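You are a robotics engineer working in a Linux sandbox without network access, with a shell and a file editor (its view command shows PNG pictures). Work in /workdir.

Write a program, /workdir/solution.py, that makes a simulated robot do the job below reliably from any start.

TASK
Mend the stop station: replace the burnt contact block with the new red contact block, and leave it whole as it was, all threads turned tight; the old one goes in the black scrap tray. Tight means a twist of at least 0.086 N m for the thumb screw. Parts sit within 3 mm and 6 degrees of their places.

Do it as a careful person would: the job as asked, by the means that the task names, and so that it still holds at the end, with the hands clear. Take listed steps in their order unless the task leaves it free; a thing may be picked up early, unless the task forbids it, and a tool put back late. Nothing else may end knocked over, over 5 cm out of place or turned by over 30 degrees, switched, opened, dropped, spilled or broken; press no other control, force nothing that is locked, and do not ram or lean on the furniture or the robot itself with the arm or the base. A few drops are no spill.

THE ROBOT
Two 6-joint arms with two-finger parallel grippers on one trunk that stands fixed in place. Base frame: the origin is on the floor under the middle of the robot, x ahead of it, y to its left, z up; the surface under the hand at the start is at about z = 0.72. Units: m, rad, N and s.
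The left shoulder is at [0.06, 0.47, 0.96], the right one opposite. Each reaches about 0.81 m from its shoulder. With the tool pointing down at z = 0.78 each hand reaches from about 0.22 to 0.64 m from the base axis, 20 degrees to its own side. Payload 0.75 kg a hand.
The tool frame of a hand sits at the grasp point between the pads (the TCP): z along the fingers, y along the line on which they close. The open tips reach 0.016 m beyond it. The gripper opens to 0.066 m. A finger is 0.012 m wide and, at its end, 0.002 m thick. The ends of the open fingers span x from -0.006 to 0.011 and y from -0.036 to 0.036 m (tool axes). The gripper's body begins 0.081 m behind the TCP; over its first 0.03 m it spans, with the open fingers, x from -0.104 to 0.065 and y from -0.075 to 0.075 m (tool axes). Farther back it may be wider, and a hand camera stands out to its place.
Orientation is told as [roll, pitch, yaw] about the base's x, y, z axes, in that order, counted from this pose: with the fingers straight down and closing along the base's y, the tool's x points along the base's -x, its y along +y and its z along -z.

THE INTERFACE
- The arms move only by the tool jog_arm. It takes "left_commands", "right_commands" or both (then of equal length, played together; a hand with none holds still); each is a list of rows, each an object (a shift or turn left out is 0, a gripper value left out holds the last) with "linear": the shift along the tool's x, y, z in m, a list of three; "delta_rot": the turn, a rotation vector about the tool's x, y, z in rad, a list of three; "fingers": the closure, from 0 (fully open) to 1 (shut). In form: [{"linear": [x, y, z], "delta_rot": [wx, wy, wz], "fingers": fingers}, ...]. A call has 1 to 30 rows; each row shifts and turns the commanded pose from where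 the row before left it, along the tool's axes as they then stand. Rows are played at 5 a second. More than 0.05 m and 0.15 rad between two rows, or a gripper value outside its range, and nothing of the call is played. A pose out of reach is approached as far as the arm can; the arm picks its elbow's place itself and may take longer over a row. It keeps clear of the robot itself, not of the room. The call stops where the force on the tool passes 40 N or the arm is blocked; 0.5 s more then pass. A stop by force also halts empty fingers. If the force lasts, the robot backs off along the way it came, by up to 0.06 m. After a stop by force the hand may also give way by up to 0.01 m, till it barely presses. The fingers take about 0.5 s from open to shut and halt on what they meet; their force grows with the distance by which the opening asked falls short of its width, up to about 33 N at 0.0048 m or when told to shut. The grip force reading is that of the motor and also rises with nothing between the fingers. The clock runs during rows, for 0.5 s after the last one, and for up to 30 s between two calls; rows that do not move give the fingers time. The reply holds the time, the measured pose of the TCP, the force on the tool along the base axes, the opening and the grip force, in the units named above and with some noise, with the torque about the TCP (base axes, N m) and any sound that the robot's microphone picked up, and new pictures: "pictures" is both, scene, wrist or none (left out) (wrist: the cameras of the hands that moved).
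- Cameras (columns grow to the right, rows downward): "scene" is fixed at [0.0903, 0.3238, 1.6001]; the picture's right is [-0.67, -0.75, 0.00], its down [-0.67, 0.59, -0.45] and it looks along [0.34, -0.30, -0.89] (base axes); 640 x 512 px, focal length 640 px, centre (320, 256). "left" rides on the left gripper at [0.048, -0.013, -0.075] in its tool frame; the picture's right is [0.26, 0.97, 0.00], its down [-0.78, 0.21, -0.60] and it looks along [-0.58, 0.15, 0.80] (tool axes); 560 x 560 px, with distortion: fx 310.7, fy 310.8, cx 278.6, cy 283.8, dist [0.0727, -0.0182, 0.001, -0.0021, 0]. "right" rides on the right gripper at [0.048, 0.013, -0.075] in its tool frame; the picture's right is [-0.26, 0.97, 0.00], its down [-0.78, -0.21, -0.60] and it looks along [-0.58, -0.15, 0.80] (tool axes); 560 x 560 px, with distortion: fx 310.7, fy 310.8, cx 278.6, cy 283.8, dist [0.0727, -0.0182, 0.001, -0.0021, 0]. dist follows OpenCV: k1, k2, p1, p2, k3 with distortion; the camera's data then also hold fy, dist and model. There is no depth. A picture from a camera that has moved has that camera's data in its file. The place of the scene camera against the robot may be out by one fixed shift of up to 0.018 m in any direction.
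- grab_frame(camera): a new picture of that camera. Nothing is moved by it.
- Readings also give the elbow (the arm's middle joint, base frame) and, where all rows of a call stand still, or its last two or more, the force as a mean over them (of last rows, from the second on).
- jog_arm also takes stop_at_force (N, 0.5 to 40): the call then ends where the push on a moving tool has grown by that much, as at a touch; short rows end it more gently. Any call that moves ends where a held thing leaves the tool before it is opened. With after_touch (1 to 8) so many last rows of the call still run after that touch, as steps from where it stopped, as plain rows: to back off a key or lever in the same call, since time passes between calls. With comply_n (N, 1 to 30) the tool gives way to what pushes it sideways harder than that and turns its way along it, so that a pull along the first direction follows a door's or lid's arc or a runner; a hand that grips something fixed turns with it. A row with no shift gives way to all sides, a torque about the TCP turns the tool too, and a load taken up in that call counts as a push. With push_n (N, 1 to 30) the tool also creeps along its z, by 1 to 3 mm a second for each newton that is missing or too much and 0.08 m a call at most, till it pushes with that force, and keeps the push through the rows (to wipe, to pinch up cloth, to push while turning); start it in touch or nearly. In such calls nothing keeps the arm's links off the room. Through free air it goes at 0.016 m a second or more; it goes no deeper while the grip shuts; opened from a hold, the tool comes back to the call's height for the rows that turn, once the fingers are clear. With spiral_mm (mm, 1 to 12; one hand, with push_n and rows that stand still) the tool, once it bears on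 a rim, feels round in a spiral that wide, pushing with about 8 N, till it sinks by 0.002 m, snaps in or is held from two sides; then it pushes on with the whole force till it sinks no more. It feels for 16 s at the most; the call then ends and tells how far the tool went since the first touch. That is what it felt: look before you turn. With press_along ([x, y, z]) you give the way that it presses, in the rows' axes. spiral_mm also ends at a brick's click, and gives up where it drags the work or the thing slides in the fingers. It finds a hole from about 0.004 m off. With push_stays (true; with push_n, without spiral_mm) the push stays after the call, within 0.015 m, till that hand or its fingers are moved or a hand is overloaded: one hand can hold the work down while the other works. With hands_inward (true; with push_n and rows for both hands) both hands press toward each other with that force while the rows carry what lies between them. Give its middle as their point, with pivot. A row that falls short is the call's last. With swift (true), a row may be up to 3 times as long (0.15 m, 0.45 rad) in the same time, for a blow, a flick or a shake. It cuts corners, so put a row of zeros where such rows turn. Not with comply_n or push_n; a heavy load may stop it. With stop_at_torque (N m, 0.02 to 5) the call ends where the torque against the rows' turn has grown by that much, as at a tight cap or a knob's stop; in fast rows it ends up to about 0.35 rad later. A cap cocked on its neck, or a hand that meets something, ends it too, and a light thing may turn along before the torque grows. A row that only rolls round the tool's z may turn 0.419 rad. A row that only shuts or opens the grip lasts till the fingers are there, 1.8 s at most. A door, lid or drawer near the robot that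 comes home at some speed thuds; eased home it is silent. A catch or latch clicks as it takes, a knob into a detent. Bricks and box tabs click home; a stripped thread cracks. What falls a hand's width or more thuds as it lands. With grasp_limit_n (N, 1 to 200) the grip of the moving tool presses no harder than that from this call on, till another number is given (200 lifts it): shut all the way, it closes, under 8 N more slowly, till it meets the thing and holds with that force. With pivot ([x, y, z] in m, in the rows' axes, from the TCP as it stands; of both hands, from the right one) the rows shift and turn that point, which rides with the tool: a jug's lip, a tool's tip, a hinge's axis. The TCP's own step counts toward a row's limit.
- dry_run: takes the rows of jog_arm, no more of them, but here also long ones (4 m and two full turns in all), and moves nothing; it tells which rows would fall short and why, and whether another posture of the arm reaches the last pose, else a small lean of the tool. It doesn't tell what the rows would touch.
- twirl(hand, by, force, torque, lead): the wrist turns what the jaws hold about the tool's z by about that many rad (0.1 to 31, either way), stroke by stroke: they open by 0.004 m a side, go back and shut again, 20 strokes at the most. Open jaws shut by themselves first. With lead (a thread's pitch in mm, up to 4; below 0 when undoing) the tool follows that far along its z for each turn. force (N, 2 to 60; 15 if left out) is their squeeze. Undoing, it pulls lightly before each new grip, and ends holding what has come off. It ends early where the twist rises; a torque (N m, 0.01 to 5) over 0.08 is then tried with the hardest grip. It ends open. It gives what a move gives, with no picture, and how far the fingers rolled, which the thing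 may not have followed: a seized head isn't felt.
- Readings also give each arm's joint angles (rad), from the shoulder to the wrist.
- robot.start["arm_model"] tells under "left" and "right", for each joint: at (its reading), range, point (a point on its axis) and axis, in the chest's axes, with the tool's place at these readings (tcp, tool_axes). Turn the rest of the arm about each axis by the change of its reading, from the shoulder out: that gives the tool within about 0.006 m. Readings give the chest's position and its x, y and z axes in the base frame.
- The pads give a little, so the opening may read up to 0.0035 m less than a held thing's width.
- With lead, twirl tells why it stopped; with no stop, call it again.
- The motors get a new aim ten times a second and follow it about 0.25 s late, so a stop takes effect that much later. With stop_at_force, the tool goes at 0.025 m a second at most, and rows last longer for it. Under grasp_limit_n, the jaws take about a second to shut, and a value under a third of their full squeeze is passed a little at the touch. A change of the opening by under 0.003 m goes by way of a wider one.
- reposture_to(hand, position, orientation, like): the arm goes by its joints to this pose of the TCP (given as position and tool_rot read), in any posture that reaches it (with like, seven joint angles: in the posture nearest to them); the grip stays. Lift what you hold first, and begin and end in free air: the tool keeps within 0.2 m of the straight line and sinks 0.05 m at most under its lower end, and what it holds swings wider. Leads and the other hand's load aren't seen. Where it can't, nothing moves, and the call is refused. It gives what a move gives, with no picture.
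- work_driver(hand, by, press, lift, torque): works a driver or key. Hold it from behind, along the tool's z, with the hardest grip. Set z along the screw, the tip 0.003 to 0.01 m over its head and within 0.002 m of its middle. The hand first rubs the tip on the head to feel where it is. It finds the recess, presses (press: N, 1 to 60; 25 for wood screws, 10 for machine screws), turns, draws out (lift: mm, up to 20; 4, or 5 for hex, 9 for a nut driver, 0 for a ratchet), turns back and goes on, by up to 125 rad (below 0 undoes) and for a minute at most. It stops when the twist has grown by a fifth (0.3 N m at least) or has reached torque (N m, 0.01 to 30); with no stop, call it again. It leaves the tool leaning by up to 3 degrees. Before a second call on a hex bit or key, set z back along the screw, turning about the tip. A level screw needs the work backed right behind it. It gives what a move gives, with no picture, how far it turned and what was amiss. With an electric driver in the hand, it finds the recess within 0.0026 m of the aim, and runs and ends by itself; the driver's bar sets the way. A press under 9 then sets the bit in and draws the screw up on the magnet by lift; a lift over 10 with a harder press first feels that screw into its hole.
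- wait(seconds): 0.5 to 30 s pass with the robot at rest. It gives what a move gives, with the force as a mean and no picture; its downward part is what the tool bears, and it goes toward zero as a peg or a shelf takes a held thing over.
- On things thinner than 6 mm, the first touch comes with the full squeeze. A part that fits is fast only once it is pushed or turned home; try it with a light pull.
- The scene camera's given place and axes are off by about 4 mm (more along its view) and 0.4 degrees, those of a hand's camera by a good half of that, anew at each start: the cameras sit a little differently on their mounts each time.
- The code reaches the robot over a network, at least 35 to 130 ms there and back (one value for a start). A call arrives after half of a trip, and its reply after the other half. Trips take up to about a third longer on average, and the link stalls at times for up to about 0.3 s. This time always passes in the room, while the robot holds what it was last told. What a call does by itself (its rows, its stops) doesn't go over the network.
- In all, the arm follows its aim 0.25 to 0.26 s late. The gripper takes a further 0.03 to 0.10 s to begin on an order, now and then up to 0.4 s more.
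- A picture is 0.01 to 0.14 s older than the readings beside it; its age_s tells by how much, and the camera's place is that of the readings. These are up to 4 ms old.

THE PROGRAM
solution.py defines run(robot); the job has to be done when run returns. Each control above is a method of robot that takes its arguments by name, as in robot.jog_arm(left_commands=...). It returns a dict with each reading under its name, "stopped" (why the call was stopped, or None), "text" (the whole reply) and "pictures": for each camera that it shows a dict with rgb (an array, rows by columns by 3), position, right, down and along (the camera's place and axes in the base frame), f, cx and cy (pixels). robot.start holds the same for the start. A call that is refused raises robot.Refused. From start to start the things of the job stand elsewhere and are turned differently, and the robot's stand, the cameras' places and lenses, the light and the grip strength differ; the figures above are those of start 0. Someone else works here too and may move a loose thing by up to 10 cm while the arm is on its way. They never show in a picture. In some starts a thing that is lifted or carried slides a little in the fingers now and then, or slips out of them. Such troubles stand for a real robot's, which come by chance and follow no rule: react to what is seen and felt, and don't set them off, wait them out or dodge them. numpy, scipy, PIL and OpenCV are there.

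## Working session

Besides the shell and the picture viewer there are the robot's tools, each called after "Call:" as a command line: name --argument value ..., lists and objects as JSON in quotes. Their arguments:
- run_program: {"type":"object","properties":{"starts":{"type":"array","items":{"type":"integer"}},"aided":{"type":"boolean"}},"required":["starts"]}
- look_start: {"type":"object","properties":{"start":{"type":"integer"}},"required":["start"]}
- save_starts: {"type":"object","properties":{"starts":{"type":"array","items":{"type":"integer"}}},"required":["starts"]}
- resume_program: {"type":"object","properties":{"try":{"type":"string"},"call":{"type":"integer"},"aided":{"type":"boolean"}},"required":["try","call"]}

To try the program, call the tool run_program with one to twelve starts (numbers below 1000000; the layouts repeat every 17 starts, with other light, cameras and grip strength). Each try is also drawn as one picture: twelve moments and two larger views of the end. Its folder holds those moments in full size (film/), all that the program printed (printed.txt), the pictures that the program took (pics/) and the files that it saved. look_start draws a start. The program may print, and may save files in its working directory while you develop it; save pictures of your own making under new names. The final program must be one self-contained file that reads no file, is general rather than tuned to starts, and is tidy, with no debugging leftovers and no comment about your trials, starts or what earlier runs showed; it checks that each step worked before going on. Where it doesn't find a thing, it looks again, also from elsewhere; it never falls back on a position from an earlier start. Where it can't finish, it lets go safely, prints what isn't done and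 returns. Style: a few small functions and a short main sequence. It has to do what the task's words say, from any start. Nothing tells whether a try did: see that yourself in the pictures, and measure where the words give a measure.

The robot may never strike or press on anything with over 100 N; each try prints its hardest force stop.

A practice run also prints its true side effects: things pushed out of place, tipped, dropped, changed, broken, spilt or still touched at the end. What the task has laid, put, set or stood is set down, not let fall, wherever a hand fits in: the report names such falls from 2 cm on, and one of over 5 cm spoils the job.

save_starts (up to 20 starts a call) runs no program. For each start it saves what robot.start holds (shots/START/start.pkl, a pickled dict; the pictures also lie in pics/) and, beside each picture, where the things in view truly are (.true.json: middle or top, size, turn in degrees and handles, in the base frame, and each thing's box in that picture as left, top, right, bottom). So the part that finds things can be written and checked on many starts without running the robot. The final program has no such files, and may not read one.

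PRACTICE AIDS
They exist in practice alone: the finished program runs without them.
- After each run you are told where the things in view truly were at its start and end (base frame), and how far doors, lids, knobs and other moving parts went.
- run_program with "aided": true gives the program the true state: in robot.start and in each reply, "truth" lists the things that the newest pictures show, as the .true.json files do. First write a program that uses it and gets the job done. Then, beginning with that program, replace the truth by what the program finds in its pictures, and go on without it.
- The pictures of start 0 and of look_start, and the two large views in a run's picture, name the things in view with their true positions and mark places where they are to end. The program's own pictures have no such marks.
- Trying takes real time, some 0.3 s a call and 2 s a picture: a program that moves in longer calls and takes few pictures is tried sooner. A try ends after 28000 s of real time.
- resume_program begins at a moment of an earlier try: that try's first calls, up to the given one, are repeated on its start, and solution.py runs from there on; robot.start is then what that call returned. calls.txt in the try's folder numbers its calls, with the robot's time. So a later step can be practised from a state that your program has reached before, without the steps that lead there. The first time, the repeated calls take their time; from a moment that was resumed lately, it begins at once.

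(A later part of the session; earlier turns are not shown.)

```bash
cd /workdir; cat dev/e_hand.py
```

```text
# ---------------------------------------------------------------- handling things

CARRY = 0.075                       # height of a carried thing's underside over the table
OFF_PAD = pose(p=[-3 * MM, 0, 0])   # from the middle of the pads to the tool's frame
HEAD_TOP, HEAD_GRIP, HEAD_OPEN = 72, 79, 0.025
PITCH, TRAVEL, STROKE = 0.8, 5, 5.5
TIGHT = 0.086                       # the twist, N m, from which a screw counts as tight


def approach(hand, thing, local, heights):
    """Brings the tool, or its load, down by steps (mm) to a pose in a thing's frame, measuring the thing at each."""
    for height in heights:
        target = thing.place @ raised(local, height * MM) @ inv(hand.hold)
        hand.settle(hand.drawn_in(target) if height > 15 else target, (0.6 + height / 25) * MM, (6 + height / 3) * MM)
        if height == 0:
            hand.relax()
        view = look(hand, thing, 0.03 * (height > 40))
    return view


def handiest(hand, groups, tool_for, station):
    """From the first group with a choice in reach, the one that keeps the gripper's broad side nearest the station."""
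    def cost(choice):
        tool = tool_for(choice)
        roll = wrap(yaw_of(tool) - hand.bearing(tool[:3, 3]))
        return np.linalg.norm((apply(tool, [-0.1, 0, 0]) - station.place[:3, 3])[:2]) + 0.04 * abs(roll)

    for spare, group in product((8 * MM, 1 * MM), groups):
        choices = [choice for choice in group if hand.reaches(hand.farther(tool_for(choice), spare))]
        if choices:
            return min(choices, key=cost)
    return None


def grip_on(hand, thing, station):
    """The tool's pose in a thing's frame at which the hand can grip it, as squarely as it may; or None."""
    def grip(yaw, lean, righted):
        tilt = rot(righted * difference(inv(thing.place) @ thing.level, np.eye(4))[3:])
        return pose(tilt, [0, 0, thing.height * MM]) @ upright([0, 0, 0], yaw) @ pose(rot([0, lean * DEG, 0])) @ OFF_PAD

    groups = ([grip(yaw, sign * lean, righted) for yaw in thing.yaws for sign in (1, -1)]
              for lean in thing.leans for righted in (0, 0.35, 0.7, 1)[:4 if thing.askew else 1])
    return handiest(hand, groups, lambda grip: thing.place @ grip, station)


def landing(hand, place, station, leans=(0,)):
    """The pose in which the hand can set its load down on a place, tipping it as little as it may."""
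    groups = ([turned(place, flip) @ pose(rot([sign * lean * DEG, 0, 0]))
               for flip in np.arange(len(hand.load.yaws)) * np.pi for sign in (1, -1)] for lean in leans)
    choice = handiest(hand, groups, lambda choice: choice @ inv(hand.hold), station)
    if choice is None:
        raise Trouble(f'the place for the {hand.load.name} is out of reach')
    return choice


def grasp(hand, thing, grip, guide):
    """Shuts the fingers on a thing, steering by a guide: the thing itself, or what it sits in."""
    if grip is None:
        raise Trouble(f'the {thing.name} is out of reach')
    inside = inv(guide.place) @ thing.place
    above = thing.place @ raised(grip, 0.05)
    hand.hover(above, max(above[2, 3], CLEAR))
    hand.fingers(thing.opening)
    approach(hand, guide, inside @ grip, (45, 20, 0))
    thing.place = guide.place @ inside
    hand.fingers(0, thing.squeeze)
    if abs(hand.gap - thing.width) > 3 * MM:
        raise Trouble(f'the fingers missed the {thing.name}')


def carry_height(hand):
    """The height of the tool at which its load clears the things on the table."""
    return hand.pose[2, 3] + TABLE + CARRY - apply(hand.pose @ hand.hold, hand.load.points)[:, 2].min()


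def lift(hand, thing):
    hand.load, hand.hold = thing, inv(hand.pose) @ thing.place
    hand.rise(hand.pose[2, 3] + 0.015, 0.003)
    hand.rise(carry_height(hand), 0.012)
    picture(hand)


def carry(hand, place):
    hand.hover(place @ inv(hand.hold), carry_height(hand))


def release(hand, rest):
    """Opens the fingers and draws them up; the load then rests with its frame this high over the table."""
    thing = hand.load
    thing.place, thing.rest = hand.pose @ hand.hold, rest
    hand.load, hand.hold = None, np.eye(4)
    hand.fingers(thing.opening)
    hand.rise(hand.pose[2, 3] + 0.035, 0.007)


def set_down(hand, place, floor=0):
    """Lowers the load until a floor (so high over the table) bears it, and lets go."""
    thing = hand.load
    place = raised(place, TABLE + floor - apply(place, thing.points)[:, 2].min())
    carry(hand, place)
    hand.move(raised(place, 0.012) @ inv(hand.hold), 0.012)
    hand.move(raised(place, 0.001) @ inv(hand.hold), 0.003)
    hand.press(4)
    if (hand.pose @ hand.hold)[2, 3] > place[2, 3] + 7 * MM:
        raise Trouble(f'the {thing.name} met something on its way down')
    release(hand, floor - thing.points[:, 2].min())
    thing.fallen = False


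def push_home(hand, base, seat, mouth, force):
    """Steps the load down into a seat, which begins to guide it at the height of its mouth (mm), and lets go."""
    def stands_off(height):
        return 'snap' not in hand.heard and (hand.pose @ hand.hold - base.place @ seat)[2, 3] > height

    thing, hand.heard = hand.load, ''
    hand.settle(raised(base.place @ seat, (mouth + 4) * MM) @ inv(hand.hold), 0.5 * MM, 0.004)
    for height in np.arange(mouth + 2.5, -0.6, -1.5) * MM:
        for _ in range(4):
            hand.move(raised(base.place @ seat, height) @ inv(hand.hold), 0.001)
            if not stands_off(height + 2.5 * MM):
                break
        else:
            raise Trouble(f'the {thing.name} jams on its way in')
    hand.press(force)
    if stands_off(2.5 * MM):
        raise Trouble(f'the {thing.name} does not go home')
    release(hand, seat[2, 3])


def check_seated(hand, thing, base):
    look(hand, thing)
    miss = difference(thing.place, base.place)
    if abs(miss[2]) > 2.5 * MM or np.linalg.norm(miss[3:5]) > 2 * DEG:
        raise Trouble(f'the {thing.name} does not sit flat on the base')


def rust_in(view, tray):
    """How much (square mm) of the tray's inside shows the colour of the burnt block."""
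    inside = np.dstack(np.meshgrid(np.arange(-44, 45), np.arange(-32, 33), [18])) * MM
    rust, shows = view.sample(view.layer('rust'), apply(tray.place, inside))
    return ((rust > 40) & shows).sum()


def leaning_in(hand, base, seat):
    """A pose in the base's frame with the fingertips on the blue block, a bent wrist, and room over a seat."""
    def cost(tool):
        joints = hand.joints_for(raised(base.place @ tool, -5 * MM))
        if joints is None:
            return np.inf
        apart = abs(apply(inv(seat) @ tool, np.vstack([RAIL, PADDLE])))[:, None, :2] - [[0.08, 0.022], [0.028, 0.104]]
        room = np.linalg.norm(np.maximum(apart, 0), axis=2).min()
        return 0.03 * abs(joints[3]) - 0.15 * min(joints[4], 0.5) - 2 * min(room, 0.035)

    turns = [rot([0, 0, yaw * DEG]) @ rot([0, -lean * DEG, 0]) @ DOWN @ rot([0, 0, roll * DEG])
             for roll in (0, 45, -45) for lean in (45, 38, 31) for yaw in range(135, 226, 15)]
    return min((pose(R, np.array([51, -10, 32]) * MM - R @ [7.5 * MM, 0, 16.4 * MM]) for R in turns), key=cost)


def hold_down(hand, base, seat):
    """Presses the base to the table with shut fingers, so that the other hand can pull a block from a seat."""
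    place, local = base.place, leaning_in(hand, base, seat)
    hand.other.park()
    hand.rise(HIGH)
    hand.move(hand.drawn_in(raised(base.place @ local, 0.16)))
    approach(hand, base, local, (70,))
    hand.fingers(0)
    approach(hand, base, local, (25, 7))
    for height in (4, 1.5, -0.5):
        hand.move(raised(base.place @ local, height * MM), 0.002)
    hand.press(8, push_stays=True)
    if hand.pose[2, 3] < (base.place @ local)[2, 3] - 6 * MM:
        raise Trouble('the fingers slid off the blue block')
    hand.state, base.place = 'pressing', place


def screw_rise(hand, lid, screw):
    """How far (mm) a screw's head stands over the lid: the height at which its far rim shows against the yellow."""
    inward = np.arctan2(-screw[1] / 26, -screw[0] / 95)
    tools = [upright(np.r_[screw, 105] * MM, inward + turn * DEG) @ pose(p=[0.012, 0, 0]) for turn in (0, 35, -35)]
    local = next((tool for tool in tools if hand.reaches(hand.drawn_in(lid.place @ tool))), tools[0])
    hand.hover(lid.place @ local)
    hand.fingers(OPEN)
    hand.settle(hand.drawn_in(lid.place @ local), 3 * MM, 0.02)
    view = look(hand, lid, 0.03)
    away = np.array(screw) * MM - apply(inv(lid.place), view.camera[:3, 3])[:2]
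    a, rises = np.meshgrid(np.arctan2(away[1], away[0]) + np.linspace(-0.8, 0.8, 21), np.arange(-3, 15, 0.25))
    inner, outer = (view.sample(view.layer('yellow'), apply(lid.place, MM * np.dstack(
        [screw[0] + r * np.cos(a), screw[1] + r * np.sin(a), HEAD_TOP + rises])))[0] for r in (7.4, 8.6))
    return rises[(outer - inner).mean(1).argmax(), 0]


def over_screw(hand, lid, screw, height, way):
    """The tool over a screw, its wrist wound up for a stroke (way 1 tightens, -1 undoes)."""
    point = lid.at(*screw, height)
    return upright(point, hand.bearing(point) + way * STROKE / 2)


def reach_screw(hand, lid, screw, way):
    hand.hover(over_screw(hand, lid, screw, HEAD_GRIP, way))
    hand.fingers(HEAD_OPEN)
    hand.settle(over_screw(hand, lid, screw, HEAD_GRIP + 22, way), 1.5 * MM, 0.02)


def turn_screw(hand, lid, screw, rise, rows, squeeze, **stop):
    """Grips a screw's head and rolls the wrist. Gives the angle by which it rolled."""
    look(hand, lid)
    target = upright(lid.at(*screw, HEAD_GRIP + rise), yaw_of(hand.pose))
    if not hand.near(target, 1.5 * MM):
        hand.settle(target, 0.9 * MM)
        hand.relax()
    before = hand.joints[5]
    stopped = hand.jog([grip_row(0)] + rows + [STILL], grasp_limit_n=squeeze, **stop)['stopped']
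    if stopped:
        hand.lead = np.zeros(6)
    if not 0.012 < hand.gap < 0.018 or (stopped and 'torque' not in stopped):
        raise Trouble('the fingers lost the screw')
    return abs(hand.joints[5] - before)


def stroke(hand, lid, screw, rise, way, squeeze, **stop):
    """Turns a screw as far as the wrist goes, lets go and winds the wrist back. Gives the angle that it turned."""
    angle = turn_screw(hand, lid, screw, rise, roll_rows(way * STROKE), squeeze, **stop)
    hand.play([grip_row(HEAD_OPEN)] + roll_rows(-way * (angle if angle < STROKE - 0.05 else STROKE)))
    return angle


def pull_tight(hand, lid, screw, rise):
    """Turns a screw slowly on, so that the fingers slip if it is home. Gives the twist that it took."""
    turn_screw(hand, lid, screw, rise, roll_rows(0.15) * 6, 30)
    gripped = hand.twist()
    hand.fingers(HEAD_OPEN)
    twist = gripped - hand.twist()
    hand.play(roll_rows(-0.9))
    return twist
```

```bash
cd /workdir; cat dev/f_job.py; cat dev/dbg.py; cat tmp/opt.py; cat tmp/ed.py
```

```text
# ---------------------------------------------------------------- the job

STANDS = [(0, (0.3, 0.5)), (0, (0.3, 0.3)), (0, (0.42, 0.25)), (0, (0.32, 0.05)), (1, (0.34, 0.0))]


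def loose_block(name, shape):
    faces = tuple(block_faces(shape))
    return Thing(name, spread=SMALL, leans=(0, 10, 20, 25, 30), faces=faces, **faces[0])


class Job:
    """The hands, the things, and the steps; each step can be begun again after a trouble."""

    def __init__(self, robot):
        self.hands = self.left, self.right = Hand(robot, 'left'), Hand(robot, 'right')
        self.left.other, self.right.other = self.right, self.left
        self.lid = Thing('lid', LID, LARGE, period=2 * np.pi, height=75, yaws=(0,), width=0.03, opening=0.045)
        self.plate = Thing('plate', PLATE, LARGE, height=56, yaws=(np.pi / 2,), width=0.055, squeeze=18)
        self.new, self.burnt = loose_block('new block', block('red')), loose_block('burnt block', BURNT)
        self.base, self.tray = Thing('base', BOSSES + PLATE, LARGE, period=2 * np.pi), Thing('tray', TRAY, SMALL)
        self.station, self.on_table = self.lid, [self.lid]
        self.home = self.free = self.seat = self.sound = None

    def refresh(self, thing):
        """Looks for a thing, unless its place is known."""
        if not thing.sure:
            find(self.hands, thing, [other for other in self.on_table if other not in (thing, self.tray)])

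    def find_things(self):
        for thing in (self.new, self.tray):
            self.refresh(thing)
            self.on_table += [thing] * (thing not in self.on_table)

    def calibrate(self):
        calibrate(self.hands, self.lid)
        self.home, self.lid.sure = self.lid.place, True

    def survey(self):
        self.refresh(self.lid)
        self.free = survey([(self.hands[k], point, EYES[0]) for k, point in STANDS], self.lid)

    def free_places(self, thing, yaws, margin):
        """The places for a thing, and the room at each, with a margin round the other things of the job."""
        others = [other for other in self.on_table if other is not thing]
        return free_places(self.free & np.all([other.beside(FIELD, margin) for other in others], 0), thing, yaws)

    def overreach(self, places):
        """By how much the station, at these places (x, y, yaw), lies beyond what the hands reach."""
        def at(x, y):
            spun = (x + 1j * y) * MM * np.exp(1j * places[:, 2])
            return places[:, :2] + np.c_[spun.real, spun.imag]

        far = [np.minimum(*(hand.distance(at(*screw)) for hand in self.hands)) - 0.592 for screw in SCREWS]
        near = [TRUNK_FRONT + 0.085 - at(*screw)[:, 0] for screw in SCREWS]
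        return np.max([*far, *near, self.right.distance(at(50, 0)) - 0.705, self.left.distance(at(0, 0)) - 0.58], 0)

    def slide_station(self, place):
        """Slides the shut station over the table by the collar of its middle button."""
        hand, lid = self.left, self.lid
        grasp(hand, lid, grip_on(hand, lid, lid), lid)
        hold = inv(hand.pose) @ lid.place
        hand.move(raised(lid.place, 3 * MM) @ inv(hold), 0.002)
        hand.settle(raised(place, 3 * MM) @ inv(hold), 2 * MM, 0.006)
        hand.move(place @ inv(hold), 0.002)
        hand.load, hand.hold = lid, hold
        release(hand, 0)
        look(hand, lid)

    def draw_station_near(self):
        self.refresh(self.lid)
        now = np.r_[self.lid.place[:2, 3], yaw_of(self.lid.place)]
        if self.overreach(now[None])[0] > 0:
            self.survey()
            places, room = self.free_places(self.lid, now[2] + np.arange(-24, 25, 6) * DEG, 0.012)
            beyond = self.overreach(places)
            cost = np.linalg.norm((places - now) * [1, 1, 0.1], axis=1)
            cost += 2 * np.maximum(0.012 - room, 0) + 3 * np.maximum(beyond + 0.012, 0)
            self.slide_station(cheapest(places, cost, (room > 4 * MM) & (beyond < -3 * MM), 'station'))

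    def slide_station_back(self):
        self.refresh(self.lid)
        moved = difference(self.lid.place, self.home)
        if np.linalg.norm(moved[:2]) > 0.02 or abs(moved[5]) > 10 * DEG:
            self.slide_station(self.home)

    def screw_hand(self, screw):
        self.refresh(self.lid)
        left, right = (hand.distance(self.lid.at(*screw, 0)) for hand in self.hands)
        return self.left if left < max(0.57, right) else self.right

    def undo(self, screw):
        hand, lid = self.screw_hand(screw), self.lid
        rise = np.clip(screw_rise(hand, lid, screw) - 1, 0, TRAVEL)
        reach_screw(hand, lid, screw, -1)
        for k in range(8):
            angle = stroke(hand, lid, screw, rise, -1, 18 if k else FULL)
            rise = min(rise + PITCH * angle / (2 * np.pi), TRAVEL)
        if screw_rise(hand, lid, screw) < 0.6 * TRAVEL:
            raise Trouble('the screw has not come up')

    def tighten(self, screw):
        hand, lid = self.screw_hand(screw), self.lid
        rise = np.clip(screw_rise(hand, lid, screw), 0, TRAVEL)
        reach_screw(hand, lid, screw, 1)
        for k in range(12):
            angle = stroke(hand, lid, screw, rise, 1, 30, stop_at_torque=TIGHT)
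            rise = max(rise - PITCH * angle / (2 * np.pi), 0)
            if (angle < STROKE - 0.2 or k >= 6) and any(pull_tight(hand, lid, screw, rise) >= TIGHT for _ in range(2)):
                break
        else:
            raise Trouble('the screw does not get tight')
        if screw_rise(hand, lid, screw) > 0.4 * TRAVEL:
            raise Trouble('the screw has not gone down')

    def take(self, thing):
        """Gets the lid or the plate into the left hand."""
        if self.left.load is not thing:
            self.refresh(thing)
            grasp(self.left, thing, grip_on(self.left, thing, self.station), thing)
            if thing is self.station:
                self.base.place, self.base.sure, self.station = thing.level, True, self.base
                self.on_table.append(self.base)
            lift(self.left, thing)

    def storing_place(self, thing):
        """A free place near the left arm, and out of the right arm's way, for the lid or the plate."""
        now = np.r_[self.station.place[:2, 3], yaw_of(self.station.place)]
        places, room = self.free_places(thing, now[2] + np.arange(-45, 91, 15) * DEG, 0.022)
        cost = np.linalg.norm((places - now) * [1, 1, 0.08], axis=1) + 12 * np.maximum(0.02 - room, 0)
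        handy = (abs(self.left.distance(places) - 0.38) < 0.14) & (self.right.distance(places) > 0.86)
        return cheapest(places, cost, handy & (room > 4 * MM), thing.name)

    def meeting_place(self, thing):
        """A free place for a block that one hand reaches upright, and the other by leaning along the block."""
        places, room = self.free_places(thing, [hand.bearing((0.35, 0)) + np.pi / 2 for hand in self.hands], 8 * MM)
        by_left = places[:, 2] == places[0, 2]
        left, right = (hand.distance(places) for hand in self.hands)
        leaning, straight = np.where(by_left, [left, right], [right, left])
        cost = 8 * np.maximum(0.028 - room, 0) + np.maximum(left, 0.56) + 0.5 * np.maximum(right, 0.56)
        handy = (leaning < 0.645) & (straight < 0.575) & (places[:, 0] > TRUNK_FRONT + 0.095)
        return cheapest(places, cost, handy & (room > 8 * MM), thing.name)

    def put_down(self, hand):
        thing = hand.load
        place = self.storing_place(thing) if thing in (self.lid, self.plate) else self.meeting_place(thing)
        try:
            set_down(hand, landing(hand, place, self.station, thing.leans))
        except Trouble:
            self.free &= np.linalg.norm(FIELD - place[:3, 3], axis=2) > 0.01
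            raise
        self.on_table += [thing] * (thing not in self.on_table)
        look(hand, thing)

    def lay_aside(self, thing):
        if thing.place is None:
            thing.place, thing.sure = self.base.level, True
        self.take(thing)
        self.put_down(self.left)

    def take_back(self, thing):
        """Gets the lid or the plate squarely into the left hand; if it lies askew it is first laid flat."""
        self.refresh(self.base)
        self.refresh(thing)
        if thing.askew:
            self.lay_aside(thing)
        self.take(thing)

    def find_burnt_seat(self):
        """Tells the two red seats apart: only the sound block has a white plunger."""
        hand, base = self.left, self.base
        base.shape = open_base(hidden=RED_SEATS)
        self.refresh(base)
        local = upright([-0.04, 0, 0.1], np.pi / 2)
        hand.hover(base.place @ local)
        hand.fingers(OPEN)
        view = approach(hand, base, local, (10,))
        plungers = [apply(base.place, box(2, 2, 34, 34, x)) for x in RED_SEATS]
        white = view.sample(view.layer('white'), np.array(plungers))[0].mean(1)
        if white.min() > 0.6 * white.max():
            raise Trouble('the burnt block cannot be told from the sound one')
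        burnt, sound = np.array(RED_SEATS)[white.argsort()]
        self.seat, self.sound = pose(p=np.array([burnt, 0, SEAT_FLOOR]) * MM), sound
        base.shape = open_base([sound], [burnt])

    def pull_burnt(self):
        hand, base, burnt = self.left, self.base, self.burnt
        if burnt.place is not None:
            return
        self.refresh(base)
        hold_down(self.right, base, self.seat)
        seated = replace(burnt, leans=(0,), place=base.place @ self.seat)
        grasp(hand, seated, grip_on(hand, seated, base), base)
        start = hand.pose
        for _ in range(4):
            if hand.pose[2, 3] < start[2, 3] + 9 * MM:
                hand.move(raised(start, 0.013), 0.002)
        if 'pop' not in hand.heard + self.right.heard:
            hand.move(start, 0.002)
            raise Trouble('the burnt block does not come out')
        burnt.place, burnt.sure, base.shape = hand.pose @ inv(start) @ seated.place, True, open_base([self.sound])
        self.right.state = 'busy'
        lift(hand, burnt)

    def fetch(self, hand, thing):
        """Gets a block into a hand; if it can't reach the block, the other hand stands it where both can."""
        other = hand.other
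        if thing not in (hand.load, other.load):
            self.refresh(thing)
            if grip_on(hand, thing, self.station) is None:
                grasp(other, thing, grip_on(other, thing, self.station), thing)
                lift(other, thing)
        if other.load is thing:
            self.put_down(other)
        if hand.load is not thing:
            grasp(hand, thing, grip_on(hand, thing, self.station), thing)
            lift(hand, thing)

    def in_tray(self, hand):
        return on_table(*self.tray.place[:2, 3], hand.bearing(self.tray.place[:3, 3]) + np.pi / 2)

    def scrap_burnt(self):
        burnt, tray = self.burnt, self.tray
        self.refresh(tray)
        hand = self.left if self.left.distance(tray.place[:3, 3]) < 0.69 else self.right
        self.fetch(hand, burnt)
        carry(hand, landing(hand, self.in_tray(hand), self.station, burnt.leans))
        look(hand, tray, 0.03)
        set_down(hand, landing(hand, self.in_tray(hand), self.station, burnt.leans), 4 * MM)
        if rust_in(hand.view(), tray) < 120:
            burnt.sure = False
            raise Trouble('the burnt block does not show in the tray')
        self.on_table = [thing for thing in self.on_table if thing is not burnt]

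    def fit_new(self):
        hand, base, new = self.left, self.base, self.new
        self.refresh(base)
        self.refresh(new)
        if new.shape is not new.faces[0]['shape']:
            raise Trouble('the new block has fallen over')
        self.fetch(hand, new)
        seat = inv(base.place) @ landing(hand, base.place @ self.seat, base)
        carry(hand, base.place @ seat)
        approach(hand, base, seat, (45, 19, 11))
        push_home(hand, base, seat, SEAT_RIM - SEAT_FLOOR, 10)
        base.shape = open_base(RED_SEATS)
        self.on_table.remove(new)

    def fit_plate(self):
        hand, base = self.left, self.base
        self.take_back(self.plate)
        carry(hand, base.place)
        approach(hand, base, np.eye(4), (50, 13))
        push_home(hand, base, np.eye(4), 7.5, 4)
        check_seated(hand, self.plate, base)
        base.shape, base.place = BOSSES + PLATE, self.plate.place
        self.on_table.remove(self.plate)

    def fit_lid(self):
        hand, base = self.left, self.base
        self.take_back(self.lid)
        far, near = (pose(p=[0, y, 0]) for y in (0.088, -0.1))
        aside = far if hand.distance((base.place @ far)[:3, 3]) < 0.58 else near
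        carry(hand, base.place @ aside)
        approach(hand, base, aside, (52,))
        carry(hand, base.place)
        push_home(hand, base, np.eye(4), 11.5, 5)
        check_seated(hand, self.lid, base)
        self.station = self.lid
        self.on_table.remove(base)

    def back_off(self):
        """After a trouble: lets go of what is not being carried, and rises clear."""
        for hand in self.hands:
            if hand.state != 'parked':
                hand.jog([STILL] * 5)
                if hand.load and abs(hand.gap - hand.load.width) > 4 * MM:
                    hand.load.sure, hand.load.fallen = False, True
                    release(hand, -hand.load.points[:, 2].min())
                if not hand.load and hand.gap > 2 * MM:
                    hand.fingers(min(hand.gap + 0.01, OPEN))
                hand.rise(hand.pose[2, 3] + 0.02, 0.005)
                hand.rise(carry_height(hand) if hand.load else CLEAR)

    def insist(self, step, *args):
        """Does a step, trying again after a trouble. False if it can't be done."""
        for attempt in range(5):
            try:
                if attempt:
                    self.back_off()
                step(*args)
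                return True
            except (Trouble, self.left.robot.Refused) as trouble:
                print('Trouble:', trouble)
        return False

    def leave(self):
        """Sets down what the hands still hold, and takes them clear."""
        self.back_off()
        for hand in self.hands:
            if hand.load:
                self.put_down(hand)
            hand.park()


def cheapest(places, cost, allowed, name):
    if not allowed.any():
        raise Trouble(f'there is no free place for the {name}')
    return on_table(*places[allowed][cost[allowed].argmin()])


def run(robot):
    job = Job(robot)
    steps = [('find the station', job.calibrate),
             ('find the new block and the tray', job.find_things),
             ('draw the station into reach', job.draw_station_near),
             *(('undo a screw', job.undo, screw) for screw in SCREWS),
             ('find room on the table', job.survey),
             ('take the lid off', job.lay_aside, job.lid),
             ('take the plate off', job.lay_aside, job.plate),
             ('find the burnt block', job.find_burnt_seat),
             ('pull the burnt block', job.pull_burnt),
             ('put the burnt block in the tray', job.scrap_burnt),
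             ('fit the new block', job.fit_new),
             ('put the plate back', job.fit_plate),
             ('put the lid back', job.fit_lid),
             *(('tighten a screw', job.tighten, screw) for screw in SCREWS),
             ('slide the station back', job.slide_station_back)]
    while steps and job.insist(*steps[0][1:]):
        steps.pop(0)
    job.insist(job.leave)
    print('Not done: ' + '; '.join(step[0] for step in steps) if steps else 'Done.')


import pickle, time, copy, traceback
np.set_printoptions(precision=3, suppress=True, linewidth=220)
LOG=[]; FITS=[]; STATES=[]; NOW={'t':0,'step':'','truth':{}}; OUT=open('log.txt','w'); T0=time.time()
def say(*a): print('%6.1f'%NOW['t'],*a,file=OUT,flush=True)
def mmdeg(d): return np.round(np.array(d)*[1e3,1e3,1e3,57.3,57.3,57.3],1)
_note=Hand.note
def _n(self,reply):
    r=_note(self,reply); NOW['t']=reply['t']; self.reply=reply
    if reply.get('heard') or reply.get('stopped'): say('    !',self.side,reply.get('heard') or '',(reply.get('stopped') or '')[:110])
    return r
Hand.note=_n
_view=Hand.view
def _v(self):
    v=_view(self); r=self.reply; pic=dict(r['pictures'][self.side]); pic['rgb']=cv2.imencode('.jpg',pic['rgb'],[1,95])[1].tobytes(); v.k=len(LOG)
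    LOG.append(dict(side=self.side,pic=pic,camera=v.camera.copy(),covers=v.covers,mount=self.mount.copy(),gap=self.gap,t=r['t'],truth=r.get('truth'),tag=NOW['step'],joints=self.joints,offsets=self.offsets))
    NOW['truth']={t['name']:t for t in sorted(r.get('truth') or [],key=lambda t:-np.linalg.norm(np.array(t.get('centre') or t.get('top'))[:2]-self.pose[:2,3]))}
    return v
Hand.view=_v
TRUE={'lid':'stop station lid','new block':'red contact block','burnt block':'burnt contact block','tray':'black scrap tray','base':'stop station base'}
def tr(name):
    t=NOW['truth'].get(TRUE.get(name)) or next((t for n,t in NOW['truth'].items() if name in n),None)
    s=NOW['truth'].get('thumb screw') if name=='lid' and t else None
    return '' if not t else 'true %s %s tilt %s'%(t.get('centre'),t.get('yaw'),t.get('tilt'))+(' screw %.0f'%((s['yaw']-t['yaw']+180)%360-180) if s else '')
_refit=refit
def refit(view,shape,place,spread):
    s,p=_refit(view,shape,place,spread); NOW['fit']=(s,mmdeg(difference(p,place))); FITS.append((getattr(view,'k',-1),shape,place,p,s,spread,len(view.covers))); return s,p
_look=look
def look(hand,thing,*a):
    NOW['fit']=(-1,0); old=thing.place
    try: return _look(hand,thing,*a)
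    finally: say('  look',len(LOG)-1,hand.side[0],thing.name,'%.2f'%NOW['fit'][0],mmdeg(difference(thing.place,old)),'at',np.round(thing.place[:3,3],3),'%.0f'%np.degrees(yaw_of(thing.place)),tr(thing.name))
_check=check_load
def check_load(hand,view):
    NOW['fit']=(-1,0); load=hand.load; old=hand.hold
    try: return _check(hand,view)
    finally: say('  held',len(LOG)-1,hand.side[0],load.name,'%.2f'%NOW['fit'][0],mmdeg(difference(hand.hold,old)) if hand.hold is not old else 'kept','gap %.1f'%(hand.gap*1e3),tr(load.name))
_spot=spot
def spot(view,thing,*a):
    ok=_spot(view,thing,*a); say('  spot',getattr(view,'k','scene'),thing.name,ok,'' if not ok else (np.round(thing.place[:3,3],3),round(np.degrees(yaw_of(thing.place)))),tr(thing.name)); return ok
def traced(f,fmt):
    def g(*a,**k):
        r=f(*a,**k); say('  '+f.__name__,fmt(r,*a)); return r
    return g
fit_joints=traced(fit_joints,lambda r,hands,*a:'%.1f %s %s'%(r,np.round(np.degrees(hands[0].offsets),1),np.round(np.degrees(hands[1].offsets),1)))
true_mount=traced(true_mount,lambda r,v,m,g:'%.2f %s'%(r[0],np.round((r[1]-m)[:3,3]*1e3,1)))
screw_rise=traced(screw_rise,lambda r,*a:'%s view %d'%(r,len(LOG)-1))
stroke=traced(stroke,lambda r,h,*a:'%.2f'%r)
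cheapest=traced(cheapest,lambda r,p,c,a,n:'%s %s %.0f cost %.3f of %d'%(n,np.round(r[:2,3],3),np.degrees(yaw_of(r)),c[a].min(),a.sum()))
grasp=traced(grasp,lambda r,h,t,g,*a:'%s %s gap %.1f off %s lean %.0f'%(h.side,t.name,h.gap*1e3,mmdeg(difference(inv(t.place)@h.pose,g)),np.degrees(np.arccos(-g[2,2]))))
rust_in=traced(rust_in,lambda r,*a:'%s view %d'%(r,len(LOG)-1))
_jog=Hand.jog
def _j(self,rows,**k):
    r=_jog(self,rows,**k)
    if 'stop_at_torque' in k: say('    twist',r[self.side+'_wrist_torque'],'gap %.1f grip %.0f'%(self.gap*1e3,r[self.side+'_gripper_force']))
    return r
Hand.jog=_j
pull_tight=traced(pull_tight,lambda r,*a:'%.3f'%r)
leaning_in=traced(leaning_in,lambda r,h,b,*a:'%s'%np.round(h.joints_for(b.place@r),2))
_press=Hand.press
def _p(self,f,**k):
    a=self.pose; _press(self,f,**k); say('  press',self.side,f,mmdeg(difference(self.pose,a)),self.reply[self.side+'_ft_force'],'z %.1f'%(((self.pose@self.hold)[2,3]-TABLE)*1e3))
Hand.press=_p
_move=Hand.move
def _m(self,target,step=.03):
    _move(self,target,step)
    if step<.0025: say('    move',mmdeg(difference(self.pose,target)),self.reply[self.side+'_ft_force'])
Hand.move=_m
_init=Trouble.__init__
def _t(self,*a): _init(self,*a); say('TROUBLE',*a)
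Trouble.__init__=_t
_insist=Job.insist
RESUME=None
def snapshot(job):
    d={k:v for k,v in vars(job).items() if k not in('hands','left','right')}
    things={k:dict(vars(v)) for k,v in d.items() if isinstance(v,Thing) and k!='station'}
    name=lambda t: next((k for k in things if d[k] is t),None)
    return copy.deepcopy(dict(things=things,station=name(job.station),on_table=[name(t) for t in job.on_table],rest={k:v for k,v in d.items() if not isinstance(v,Thing) and k!='on_table'},
        hands=[dict(offsets=h.offsets,mount=h.mount,hold=h.hold,state=h.state,lead=h.lead,load=name(h.load)) for h in job.hands]))
def restore(job,s,reply):
    for k,v in s['things'].items(): vars(getattr(job,k)).update(v)
    vars(job).update(s['rest']); job.station=getattr(job,s['station']); job.on_table=[getattr(job,k) for k in s['on_table']]
    for h,v in zip(job.hands,s['hands']): vars(h).update(v); h.load=v['load'] and getattr(job,v['load']); h.note(reply)
def _i(self,step,*args):
    k=NOW['k']=NOW.get('k',-1)+1
    if RESUME:
        if k<RESUME[1]: return True
        if k==RESUME[1]: restore(self,dict(pickle.load(open(f'/workdir/runs/{RESUME[0]}/log.pkl','rb'))['states'])[k],NOW['resumed'])
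    NOW['step']=step.__name__; say('STEP',k,step.__name__,[getattr(a,'name',a) for a in args],'real %.0f cpu %.0f'%(time.time()-T0,time.process_time())); STATES.append((k,snapshot(self)))
    return _insist(self,step,*args)
Job.insist=_i
_run=run
def run(robot):
    if RESUME: NOW['resumed']=robot.start; robot.start=pickle.load(open(f'/workdir/runs/{RESUME[0]}/log.pkl','rb'))['start']
    try: _run(robot)
    except Exception: say(traceback.format_exc()); print(traceback.format_exc()[-600:])
    finally: say('END real %.0f cpu %.0f'%(time.time()-T0,time.process_time())); pickle.dump(dict(views=LOG,fits=FITS,states=STATES,start=robot.start),open('log.pkl','wb'))
DROPS={}; STOP=99
_play=Hand.play
def _pl(self,rows,**k):
    far=np.linalg.norm(np.sum([r.get('linear',[0,0,0]) for r in rows],0)[:2])
    key=self.load and (self.load.name,NOW['step'])
    if key in DROPS and DROPS[key] and far>.1 and len(rows)>6:
        n=max(1,min(int(len(rows)*DROPS[key].pop(0)),len(rows)-3)); rows=[dict(r) for r in rows[:n+2]]
        rows[n].update(grip_row(self.load.width+.008)); _play(self,rows); self.fingers(0); self.lead=np.zeros(6)
        raise Trouble('INJECTED drop of '+self.load.name)
    return _play(self,rows,**k)
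Hand.play=_pl
_i2=Job.insist
def _i3(self,step,*a): return NOW.get('k',-1)+1<STOP and _i2(self,step,*a)
Job.insist=_i3
RESUME=('030_start36',8); STOP=16
DROPS={('lid','lay_aside'):[.25],('plate','lay_aside'):[.15],('burnt block','scrap_burnt'):[.55],('plate','fit_plate'):[.9],('lid','fit_lid'):[.8]}
def sub(f,a,b,n=1):
    p='/workdir/dev/'+f+'.py'; s=open(p).read()
    assert s.count(a)>=1,(f,a)
    assert n==0 or s.count(a)==n,(f,a,s.count(a))
    open(p,'w').write(s.replace(a,b))
def between(f,a,b,new):
    p='/workdir/dev/'+f+'.py'; s=open(p).read(); i=s.index(a); j=s.index(b,i+1) if b else len(s)
    open(p,'w').write(s[:i]+new+s[j:])
```

```bash
cd /workdir; ls runs | tail -20; head -40 runs/037_start245/log.txt | cut -c1-200; cat tmp/q9.py; cat dev/geo.py
```

```text
030_start184
030_start202
030_start220
030_start36
030_start55
030_start92
031_start220
032_start220
033_start0
033_start129
033_start220
034_start36
035_start36
036_start36
037_start242
037_start243
037_start245
037_start248
037_start250
037_start254
   0.0 STEP 0 calibrate [] real 1 cpu 2
   6.4   spot scene lid 0.9304204525932525 (array([0.319, 0.133, 0.718]), -87) 
  21.8   true_mount 0.92 [ 2.2 -1.6 -3. ]
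  21.8   spot 0 lid 0.9639128177681807 (array([0.32 , 0.158, 0.715]), -83) true [0.321, 0.148, 0.764] -87.0 tilt 0 screw 0
  21.8   fit_joints 0.1 [ 0.  -0.1 -0.2  0.6 -0.8 -0. ] [-0. -0.  0.  0. -0.  0.]
  28.3   true_mount 0.92 [ 0.   0.  -0.2]
  28.3   spot 1 lid 0.9265330286064647 (array([0.322, 0.142, 0.721]), -84) true [0.321, 0.148, 0.764] -87.0 tilt 0 screw 0
  28.3   fit_joints 1.5 [-0.   0.2 -0.5 -0.9 -1.6 -1.1] [-0. -0.  0.  0.  0.  0.]
  33.2   true_mount 0.83 [ 0.1 -0.1 -0.1]
  33.2   spot 2 lid 0.9940373793335173 (array([0.331, 0.151, 0.721]), -85) true [0.321, 0.148, 0.764] -87.0 tilt 0 screw 0
  33.2   fit_joints 1.4 [-0.   0.2 -0.5 -0.8 -1.8 -2.8] [ 0. -0. -0. -0. -0. -0.]
  37.2   true_mount 0.98 [-0.1  0.   0.1]
  37.2   spot 3 lid 0.9622678695894521 (array([0.332, 0.147, 0.72 ]), -86) true [0.321, 0.148, 0.764] -87.0 tilt 0 screw 0
  37.2   fit_joints 1.4 [-0.   0.2 -0.4 -0.7 -1.9 -2.9] [-0. -0. -0. -0. -0. -0.]
  41.3   true_mount 0.54 [ 0.1  0.  -0. ]
  41.3   spot 4 lid 0.9467028192870036 (array([0.33 , 0.147, 0.719]), -86) true [0.321, 0.148, 0.764] -87.0 tilt 0 screw 0
  41.3   fit_joints 1.3 [ 0.   0.1 -0.4 -0.7 -1.8 -2.8] [ 0. -0. -0. -0. -0.  0.]
  57.4   true_mount 0.79 [-0.4 -0.8 -1.4]
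  57.4   spot 5 lid 0.8881426946857697 (array([0.321, 0.148, 0.709]), -88) true [0.321, 0.148, 0.764] -87.0 tilt 0 screw 0
  57.4   fit_joints 1.5 [ 1.8  0.1 -0.4 -0.7 -1.8 -2.9] [ 0.1 -0.7 -0.7 -0.4  2.2  0.1]
  61.0   true_mount 0.85 [ 0. -0. -0.]
  61.0   spot 6 lid 0.9640967954377535 (array([0.321, 0.129, 0.722]), -89) true [0.321, 0.148, 0.764] -87.0 tilt 0 screw 0
  61.0   fit_joints 2.6 [ 0.6  0.1 -0.5 -0.7 -1.8 -2.4] [-1.2  0.2 -1.6  0.2  1.1 -4.3]
  65.8   true_mount 1.00 [-0.  0.  0.]
  65.8   spot 7 lid 0.9583303363453964 (array([0.323, 0.138, 0.726]), -85) true [0.321, 0.148, 0.764] -87.0 tilt 0 screw 0
  65.8   fit_joints 4.4 [ 0.5  0.1 -0.4 -0.7 -1.8 -2.8] [-0.2 -0.4  0.  -0.9 -0.5 -1.8]
  69.5   true_mount 0.75 [ 0. -0. -0.]
  69.5   spot 8 lid 0.9837524836281132 (array([0.327, 0.144, 0.723]), -87) true [0.321, 0.148, 0.764] -87.0 tilt 0 screw 0
  69.5   fit_joints 4.7 [ 0.6  0.1 -0.4 -0.7 -1.8 -2.8] [-0.2 -0.2 -0.2 -0.9 -0.3 -1.9]
  72.6   true_mount 0.75 [ 0.  -0.1 -0. ]
  72.6   spot 9 lid 0.9249198303704557 (array([0.328, 0.143, 0.722]), -87) true [0.321, 0.148, 0.764] -87.0 tilt 0 screw 0
  72.6   fit_joints 5.1 [ 0.6  0.1 -0.4 -0.7 -1.8 -2.8] [-0.2 -0.2 -0.1 -0.9 -0.4 -1.8]
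  72.6 TROUBLE the views of the lid do not agree
 102.1   spot scene lid 0.9386062816999288 (array([0.32 , 0.133, 0.717]), -87) true [0.321, 0.148, 0.764] -87.0 tilt 0 screw 0
 107.1   true_mount 0.94 [ 0.1 -0.  -0.1]
 107.1   spot 10 lid 0.9430436167464359 (array([0.318, 0.158, 0.719]), -83) true [0.321, 0.148, 0.764] -87.0 tilt 0 screw 0
 107.1   fit_joints 0.1 [ 0.  -0.1 -0.2  0.3 -1.  -0. ] [-0. -0.  0. -0.  0.  0.]
 110.3   true_mount 0.92 [ 0.   0.  -0.2]
 110.3   spot 11 lid 0.9386654454973965 (array([0.324, 0.143, 0.72 ]), -84) true [0.321, 0.148, 0.764] -87.0 tilt 0 screw 0
 110.3   fit_joints 1.1 [-0.   0.3 -0.6 -0.8 -1.5 -1.4] [ 0.  0.  0.  0. -0. -0.]
exec(open('/workdir/dev/geo.py').read())
d=load('037_start245'); V=logs('037_start245')
class R: start=d['start']
H={s:Hand(R,s) for s in('left','right')}; hands=[H['left'],H['right']]
lid=Thing('lid', LID, LARGE, period=2 * np.pi); S=[]; ims=[]
rough=np.r_[8 * MM, 8 * MM, 10 * MM, 5 * DEG, 5 * DEG, 3 * DEG]
F={}
for k,sh,pl,p,s,sp,nc in d['fits']: F[k]=p
lid.place=on_table(.32,.148,-87*DEG)
for k in range(10):
    v=V[k]; h=H[v.side]; h.mount=V[4 if k<5 else 9].info['mount']
    spot(v,lid,lid.place[:3,3],.12,rough); S.append((h,v.info['joints'],inv(v.camera)@lid.place)); ims.append(draw(v,LID,lid.place,1))
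print(fit_joints(hands,lid,S))
for h,j,seen in S: print(h.side,np.round(j,2),np.round(difference(h.forward(j+h.offsets)[0]@h.mount@seen,lid.place)/np.repeat([MM,DEG],3),1))
tile(ims[5:],3,'tmp/m.png')
import pickle,sys,time
for f in('a_geom','b_vis','c_arm','d_find','e_hand','f_job'): exec(open(f'/workdir/dev/{f}.py').read())
np.set_printoptions(precision=4, suppress=True, linewidth=220)
def draw(v,shape,place,sc=2,im=None,col=(255,0,255)):
    if im is None: im=bgr(v,sc)
    for c,p,px,n in outline(v,shape,inv(v.camera)@place):
        for q in px: cv2.circle(im,tuple(np.round((q+.5)*sc-.5).astype(int)),1 if sc>1 else 0,col,-1)
    return im
def tile(ims,n,out):
    h=max(i.shape[0] for i in ims); w=max(i.shape[1] for i in ims); ims=[cv2.copyMakeBorder(i,0,h-i.shape[0],0,w-i.shape[1],0) for i in ims]
    while len(ims)%n: ims.append(ims[0]*0)
    cv2.imwrite(out,np.vstack([np.hstack(ims[i:i+n]) for i in range(0,len(ims),n)]))
def load(run): return pickle.load(open(f'/workdir/runs/{run}/log.pkl','rb'))
def mkview(l):
    pic=dict(l['pic'])
    if isinstance(pic['rgb'],bytes): pic['rgb']=cv2.imdecode(np.frombuffer(pic['rgb'],np.uint8),1)
    v=View(pic); v.tag,v.side,v.truth,v.t=l['tag'],l['side'],{t['name']:t for t in l['truth'] or []},l['t']; v.info=l
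    if 'camera' in l: v.camera,v.covers=l['camera'],list(l['covers'])
    elif l['side']!='scene': v.camera=l['carrier']@l['mount']; v.gap=l['gap']; v.covers=[apply(inv(l['mount']),b) for b in finger_bodies(v.gap)]
    return v
def logs(run):
    d=load(run); return [mkview(l) for l in (d['views'] if isinstance(d,dict) else d)]
def bgr(v,sc=1): return cv2.resize(v.rgb[...,::-1].astype(np.uint8),None,fx=sc,fy=sc,interpolation=cv2.INTER_AREA if sc<1 else cv2.INTER_CUBIC)
def tplace(t): c=t.get('centre') or t.get('top'); return on_table(c[0],c[1],t['yaw']*DEG)
```

```bash
cd /workdir; grep -n "STEP 13" -A40 runs/037_start243/log.txt | cut -c1-200 | head -70; for r in runs/037_start*; do echo $r; grep -E "STEP (1[6-9])|pull_tight|stroke|screw_rise" $r/log.txt | awk '/STEP 16/{f=1} f{printf "%s ", ($2=="STEP")?"\n  S":($2=="stroke"?$3:($2=="pull_tight"?"PT"$3:"R"$3))}'; echo; done
```

```text
165: 757.4 STEP 13 fit_new [] real 789 cpu 42
166- 765.7   look 77 l new block 0.96 [ 1.2 -0.4 -0.4  0.  -0.   0.4] at [0.273 0.079 0.719] 16 true [0.262, 0.083, 0.735] 16.0 tilt 0
167- 765.7 TROUBLE the left hand cannot reach [0.273 0.076 0.768]
168- 775.5   look 78 l new block 0.97 [ 0.1  0.   0.  -0.   0.  -0.1] at [0.273 0.079 0.719] 16 true [0.262, 0.083, 0.735] 16.0 tilt 0
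169- 775.5 TROUBLE the left hand cannot reach [0.273 0.077 0.768]
170- 785.6   look 79 l new block 0.97 [ 0.3  0.1  0.   0.  -0.  -0.1] at [0.273 0.079 0.719] 16 true [0.262, 0.083, 0.735] 16.0 tilt 0
171- 785.6 TROUBLE the left hand cannot reach [0.274 0.077 0.768]
172- 795.5   look 80 l new block 0.97 [ 0.1  0.  -0.1 -0.   0.   0.1] at [0.273 0.079 0.719] 16 true [0.262, 0.083, 0.735] 16.0 tilt 0
173- 797.9   look 81 l new block 0.89 [-0.  -0.1 -0.2  0.   0.  -0. ] at [0.273 0.079 0.719] 16 true [0.262, 0.083, 0.735] 16.0 tilt 0
174- 797.9 TROUBLE the left hand cannot reach [0.274 0.077 0.748]
175- 800.6 TROUBLE the left hand cannot reach [0.273 0.078 0.787]
176- 800.6 STEP 14 leave [] real 822 cpu 44
177- 803.4 TROUBLE the left hand cannot reach [0.273 0.078 0.786]
178- 805.9 TROUBLE the left hand cannot reach [0.273 0.079 0.786]
179- 808.6 TROUBLE the left hand cannot reach [0.272 0.079 0.785]
180- 811.1 TROUBLE the left hand cannot reach [0.272 0.079 0.786]
181- 813.5 TROUBLE the left hand cannot reach [0.272 0.079 0.785]
182- 813.5 END real 830 cpu 45
runs/037_start242

  S R4.75 5.49 5.49 5.49 5.49 5.49 5.49 5.35 PT0.038 PT0.020 0.10 PT0.088 R0.0 
  S R5.25 5.49 5.49 5.49 5.50 5.50 5.49 5.45 PT0.057 PT0.103 R0.25 
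  S R5.5 5.50 5.50 5.50 5.49 5.49 5.50 5.48 PT0.160 R0.5 
  S R5.75 5.50 5.50 5.49 5.50 5.49 5.49 5.47 PT0.167 R0.75 
runs/037_start243

runs/037_start245

runs/037_start248

  S R4.5 5.50 5.49 5.50 5.49 5.48 5.49 5.47 PT0.243 R0.25 
  S R4.5 5.50 5.50 5.50 5.49 5.48 5.49 5.47 PT0.092 R-0.25 
  S R5.0 5.50 5.50 5.49 5.50 5.48 5.49 5.49 PT0.140 R0.25 
  S R5.75 5.50 5.49 5.49 5.48 5.50 5.49 5.48 PT0.143 R0.75 
runs/037_start250

  S R4.5 5.48 5.48 5.49 5.49 5.49 5.49 5.47 PT0.088 R0.0 
  S R4.5 5.49 5.49 5.49 5.49 5.49 5.50 5.47 PT0.210 R-0.25 
  S R5.0 5.49 5.50 5.50 5.50 5.49 5.49 5.48 PT0.147 R0.0 
  S R5.5 5.50 5.49 5.50 5.49 5.50 5.49 5.47 PT0.120 R0.75 
runs/037_start254

  S R4.25 5.50 5.49 5.49 5.49 5.49 5.49 5.46 PT0.025 PT0.153 R-0.5 
  S R4.75 5.49 5.49 5.49 5.49 5.50 5.50 5.46 PT0.030 PT0.218 R-0.25 
  S R5.5 5.49 5.49 5.49 5.50 5.50 5.49 5.41 PT0.102 R0.5 
  S R6.25 5.50 5.50 5.50 5.50 5.50 5.49 5.38 PT0.100 R1.25 
```

```bash
cd /workdir; ls runs/037_start248; cat runs/037_start248/printed.txt; awk '/STEP 16/{f=1} f' runs/037_start248/log.txt | cut -c1-190 | awk '/STEP 18/{f=1} /STEP 19/{f=0} f'; awk '/STEP 5/{f=1} /STEP 6/{f=0} f' runs/037_start248/log.txt | cut -c1-190
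```

```text
calls.txt
film
film.png
log.pkl
log.txt
pics
printed.txt
solution.py
Trouble: the plate jams on its way in
Done.
1609.1 STEP 18 tighten [(95, 26)] real 1630 cpu 61
1626.4   look 138 r lid 0.87 [-0.5 -0.1  0.1  0.4 -0.7 -0.6] at [0.375 0.008 0.72 ] -77 true [0.371, 0.012, 0.764] -77.0 tilt 0 screw -2
1626.4   screw_rise 5.0 view 138
1633.7   look 139 r lid 0.98 [-0.2 -0.4  0.  -0.1 -0.2 -0.1] at [0.375 0.007 0.72 ] -77 true [0.371, 0.012, 0.764] -77.0 tilt 0 screw -2
1642.5     twist [0.32, -0.19, 0.01] gap 14.4 grip 33
1646.1   stroke 5.50
1647.1   look 140 r lid 1.00 [-0.2  0.3  0.3  0.   0.3  0.1] at [0.375 0.008 0.72 ] -77 true [0.371, 0.013, 0.764] -77.0 tilt 0 screw 44
1658.5     twist [0.31, -0.21, 0.0] gap 14.6 grip 33
1662.2   stroke 5.50
1663.2   look 141 r lid 0.91 [-0.6 -0.2 -0.2 -0.  -0.  -0.3] at [0.374 0.007 0.72 ] -78 true [0.371, 0.012, 0.764] -78.0 tilt 0 screw 91
1672.5     twist [0.27, 0.02, -0.01] gap 14.7 grip 32
1676.3   stroke 5.49
1677.2   look 142 r lid 1.00 [-0.7  0.1  0.   0.   0.1 -0.4] at [0.374 0.008 0.72 ] -78 true [0.37, 0.012, 0.764] -78.0 tilt 0 screw 137
1685.3     twist [0.32, -0.03, 0.0] gap 14.4 grip 33
1689.0   stroke 5.50
1690.0   look 143 r lid 1.00 [-0.6 -0.1  0.2 -0.   0.  -0.2] at [0.373 0.007 0.72 ] -78 true [0.369, 0.013, 0.764] -78.0 tilt 0 screw -178
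1694.9     twist [0.09, 0.09, 0.05] gap 14.4 grip 33
1699.0   stroke 5.48
1700.0   look 144 r lid 1.00 [ 0.1  0.1 -0.2  0.   0.   0.1] at [0.373 0.008 0.72 ] -78 true [0.37, 0.013, 0.764] -78.0 tilt 0 screw -133
1704.7     twist [-0.27, 0.2, 0.01] gap 14.8 grip 32
1708.4   stroke 5.49
1709.4   look 145 r lid 1.00 [ 0.2  0.3 -0.  -0.  -0.   0.1] at [0.373 0.008 0.72 ] -78 true [0.37, 0.013, 0.764] -78.0 tilt 0 screw -87
1715.6     twist [-0.18, 0.19, 0.05] gap 14.4 grip 34
1719.4   stroke 5.49
1720.4   look 146 r lid 1.00 [-0.   0.3 -0.1 -0.1  0.  -0.1] at [0.373 0.008 0.72 ] -78 true [0.369, 0.013, 0.764] -78.0 tilt 0 screw -42
1734.7   pull_tight 0.140
1742.0   look 147 r lid 0.89 [ 0.8  0.9 -0.3  0.2 -0.4  0. ] at [0.374 0.009 0.72 ] -78 true [0.369, 0.014, 0.764] -78.0 tilt 0 screw -91
1742.0   screw_rise 0.25 view 147
 415.8 STEP 5 undo [(95, 26)] real 451 cpu 30
 432.0   look 41 r lid 0.90 [-0.5 -0.1  0.3  0.6 -0.6 -0.5] at [0.381 0.005 0.72 ] -71 true [0.377, 0.01, 0.764] -71.0 tilt 0 screw 0
 432.0   screw_rise 0.25 view 41
 447.9   look 42 r lid 0.94 [-0.1 -0.7  0.6 -0.   0.  -0.1] at [0.381 0.005 0.72 ] -71 true [0.377, 0.01, 0.764] -71.0 tilt 0 screw 0
 461.4   stroke 5.50
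 462.3   look 43 r lid 0.86 [-1.6 -0.5 -0.4 -0.   0.1 -0.6] at [0.38  0.004 0.72 ] -71 true [0.376, 0.01, 0.764] -71.0 tilt 0 screw -46
 476.8   stroke 5.49
 477.7   look 44 r lid 0.93 [-0.3 -0.2  0.3 -0.  -0.  -0.3] at [0.379 0.004 0.72 ] -72 true [0.375, 0.01, 0.764] -72.0 tilt 0 screw -91
 485.9   stroke 5.49
 486.8   look 45 r lid 0.89 [-0.   0.1 -0.1  0.1 -0.   0. ] at [0.379 0.004 0.72 ] -72 true [0.375, 0.01, 0.764] -71.0 tilt 0 screw -138
 494.9   stroke 5.49
 495.9   look 46 r lid 0.90 [-0.1  0.1 -0.  -0.   0.1 -0.1] at [0.379 0.004 0.72 ] -72 true [0.375, 0.01, 0.764] -72.0 tilt 0 screw 177
 509.4   stroke 5.50
 510.3   look 47 r lid 0.94 [-0.2 -0.3  0.   0.  -0.1  0.1] at [0.379 0.004 0.72 ] -72 true [0.375, 0.009, 0.764] -72.0 tilt 0 screw 131
 520.9   stroke 5.49
 521.8   look 48 r lid 0.93 [-0.2 -0.4  0.1 -0.1  0.  -0.3] at [0.379 0.004 0.72 ] -72 true [0.375, 0.009, 0.764] -72.0 tilt 0 screw 86
 534.4   stroke 5.50
 535.3   look 49 r lid 0.85 [-0.5 -1.  -0.1 -0.   0.1 -0.2] at [0.378 0.003 0.72 ] -72 true [0.375, 0.008, 0.764] -72.0 tilt 0 screw 40
 550.5   stroke 5.50
 565.5   look 50 r lid 0.90 [ 0.4  1.1 -0.3  0.  -0.2 -0.1] at [0.379 0.004 0.72 ] -72 true [0.374, 0.008, 0.764] -72.0 tilt 0 screw -4
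 565.5   screw_rise 5.75 view 50
```

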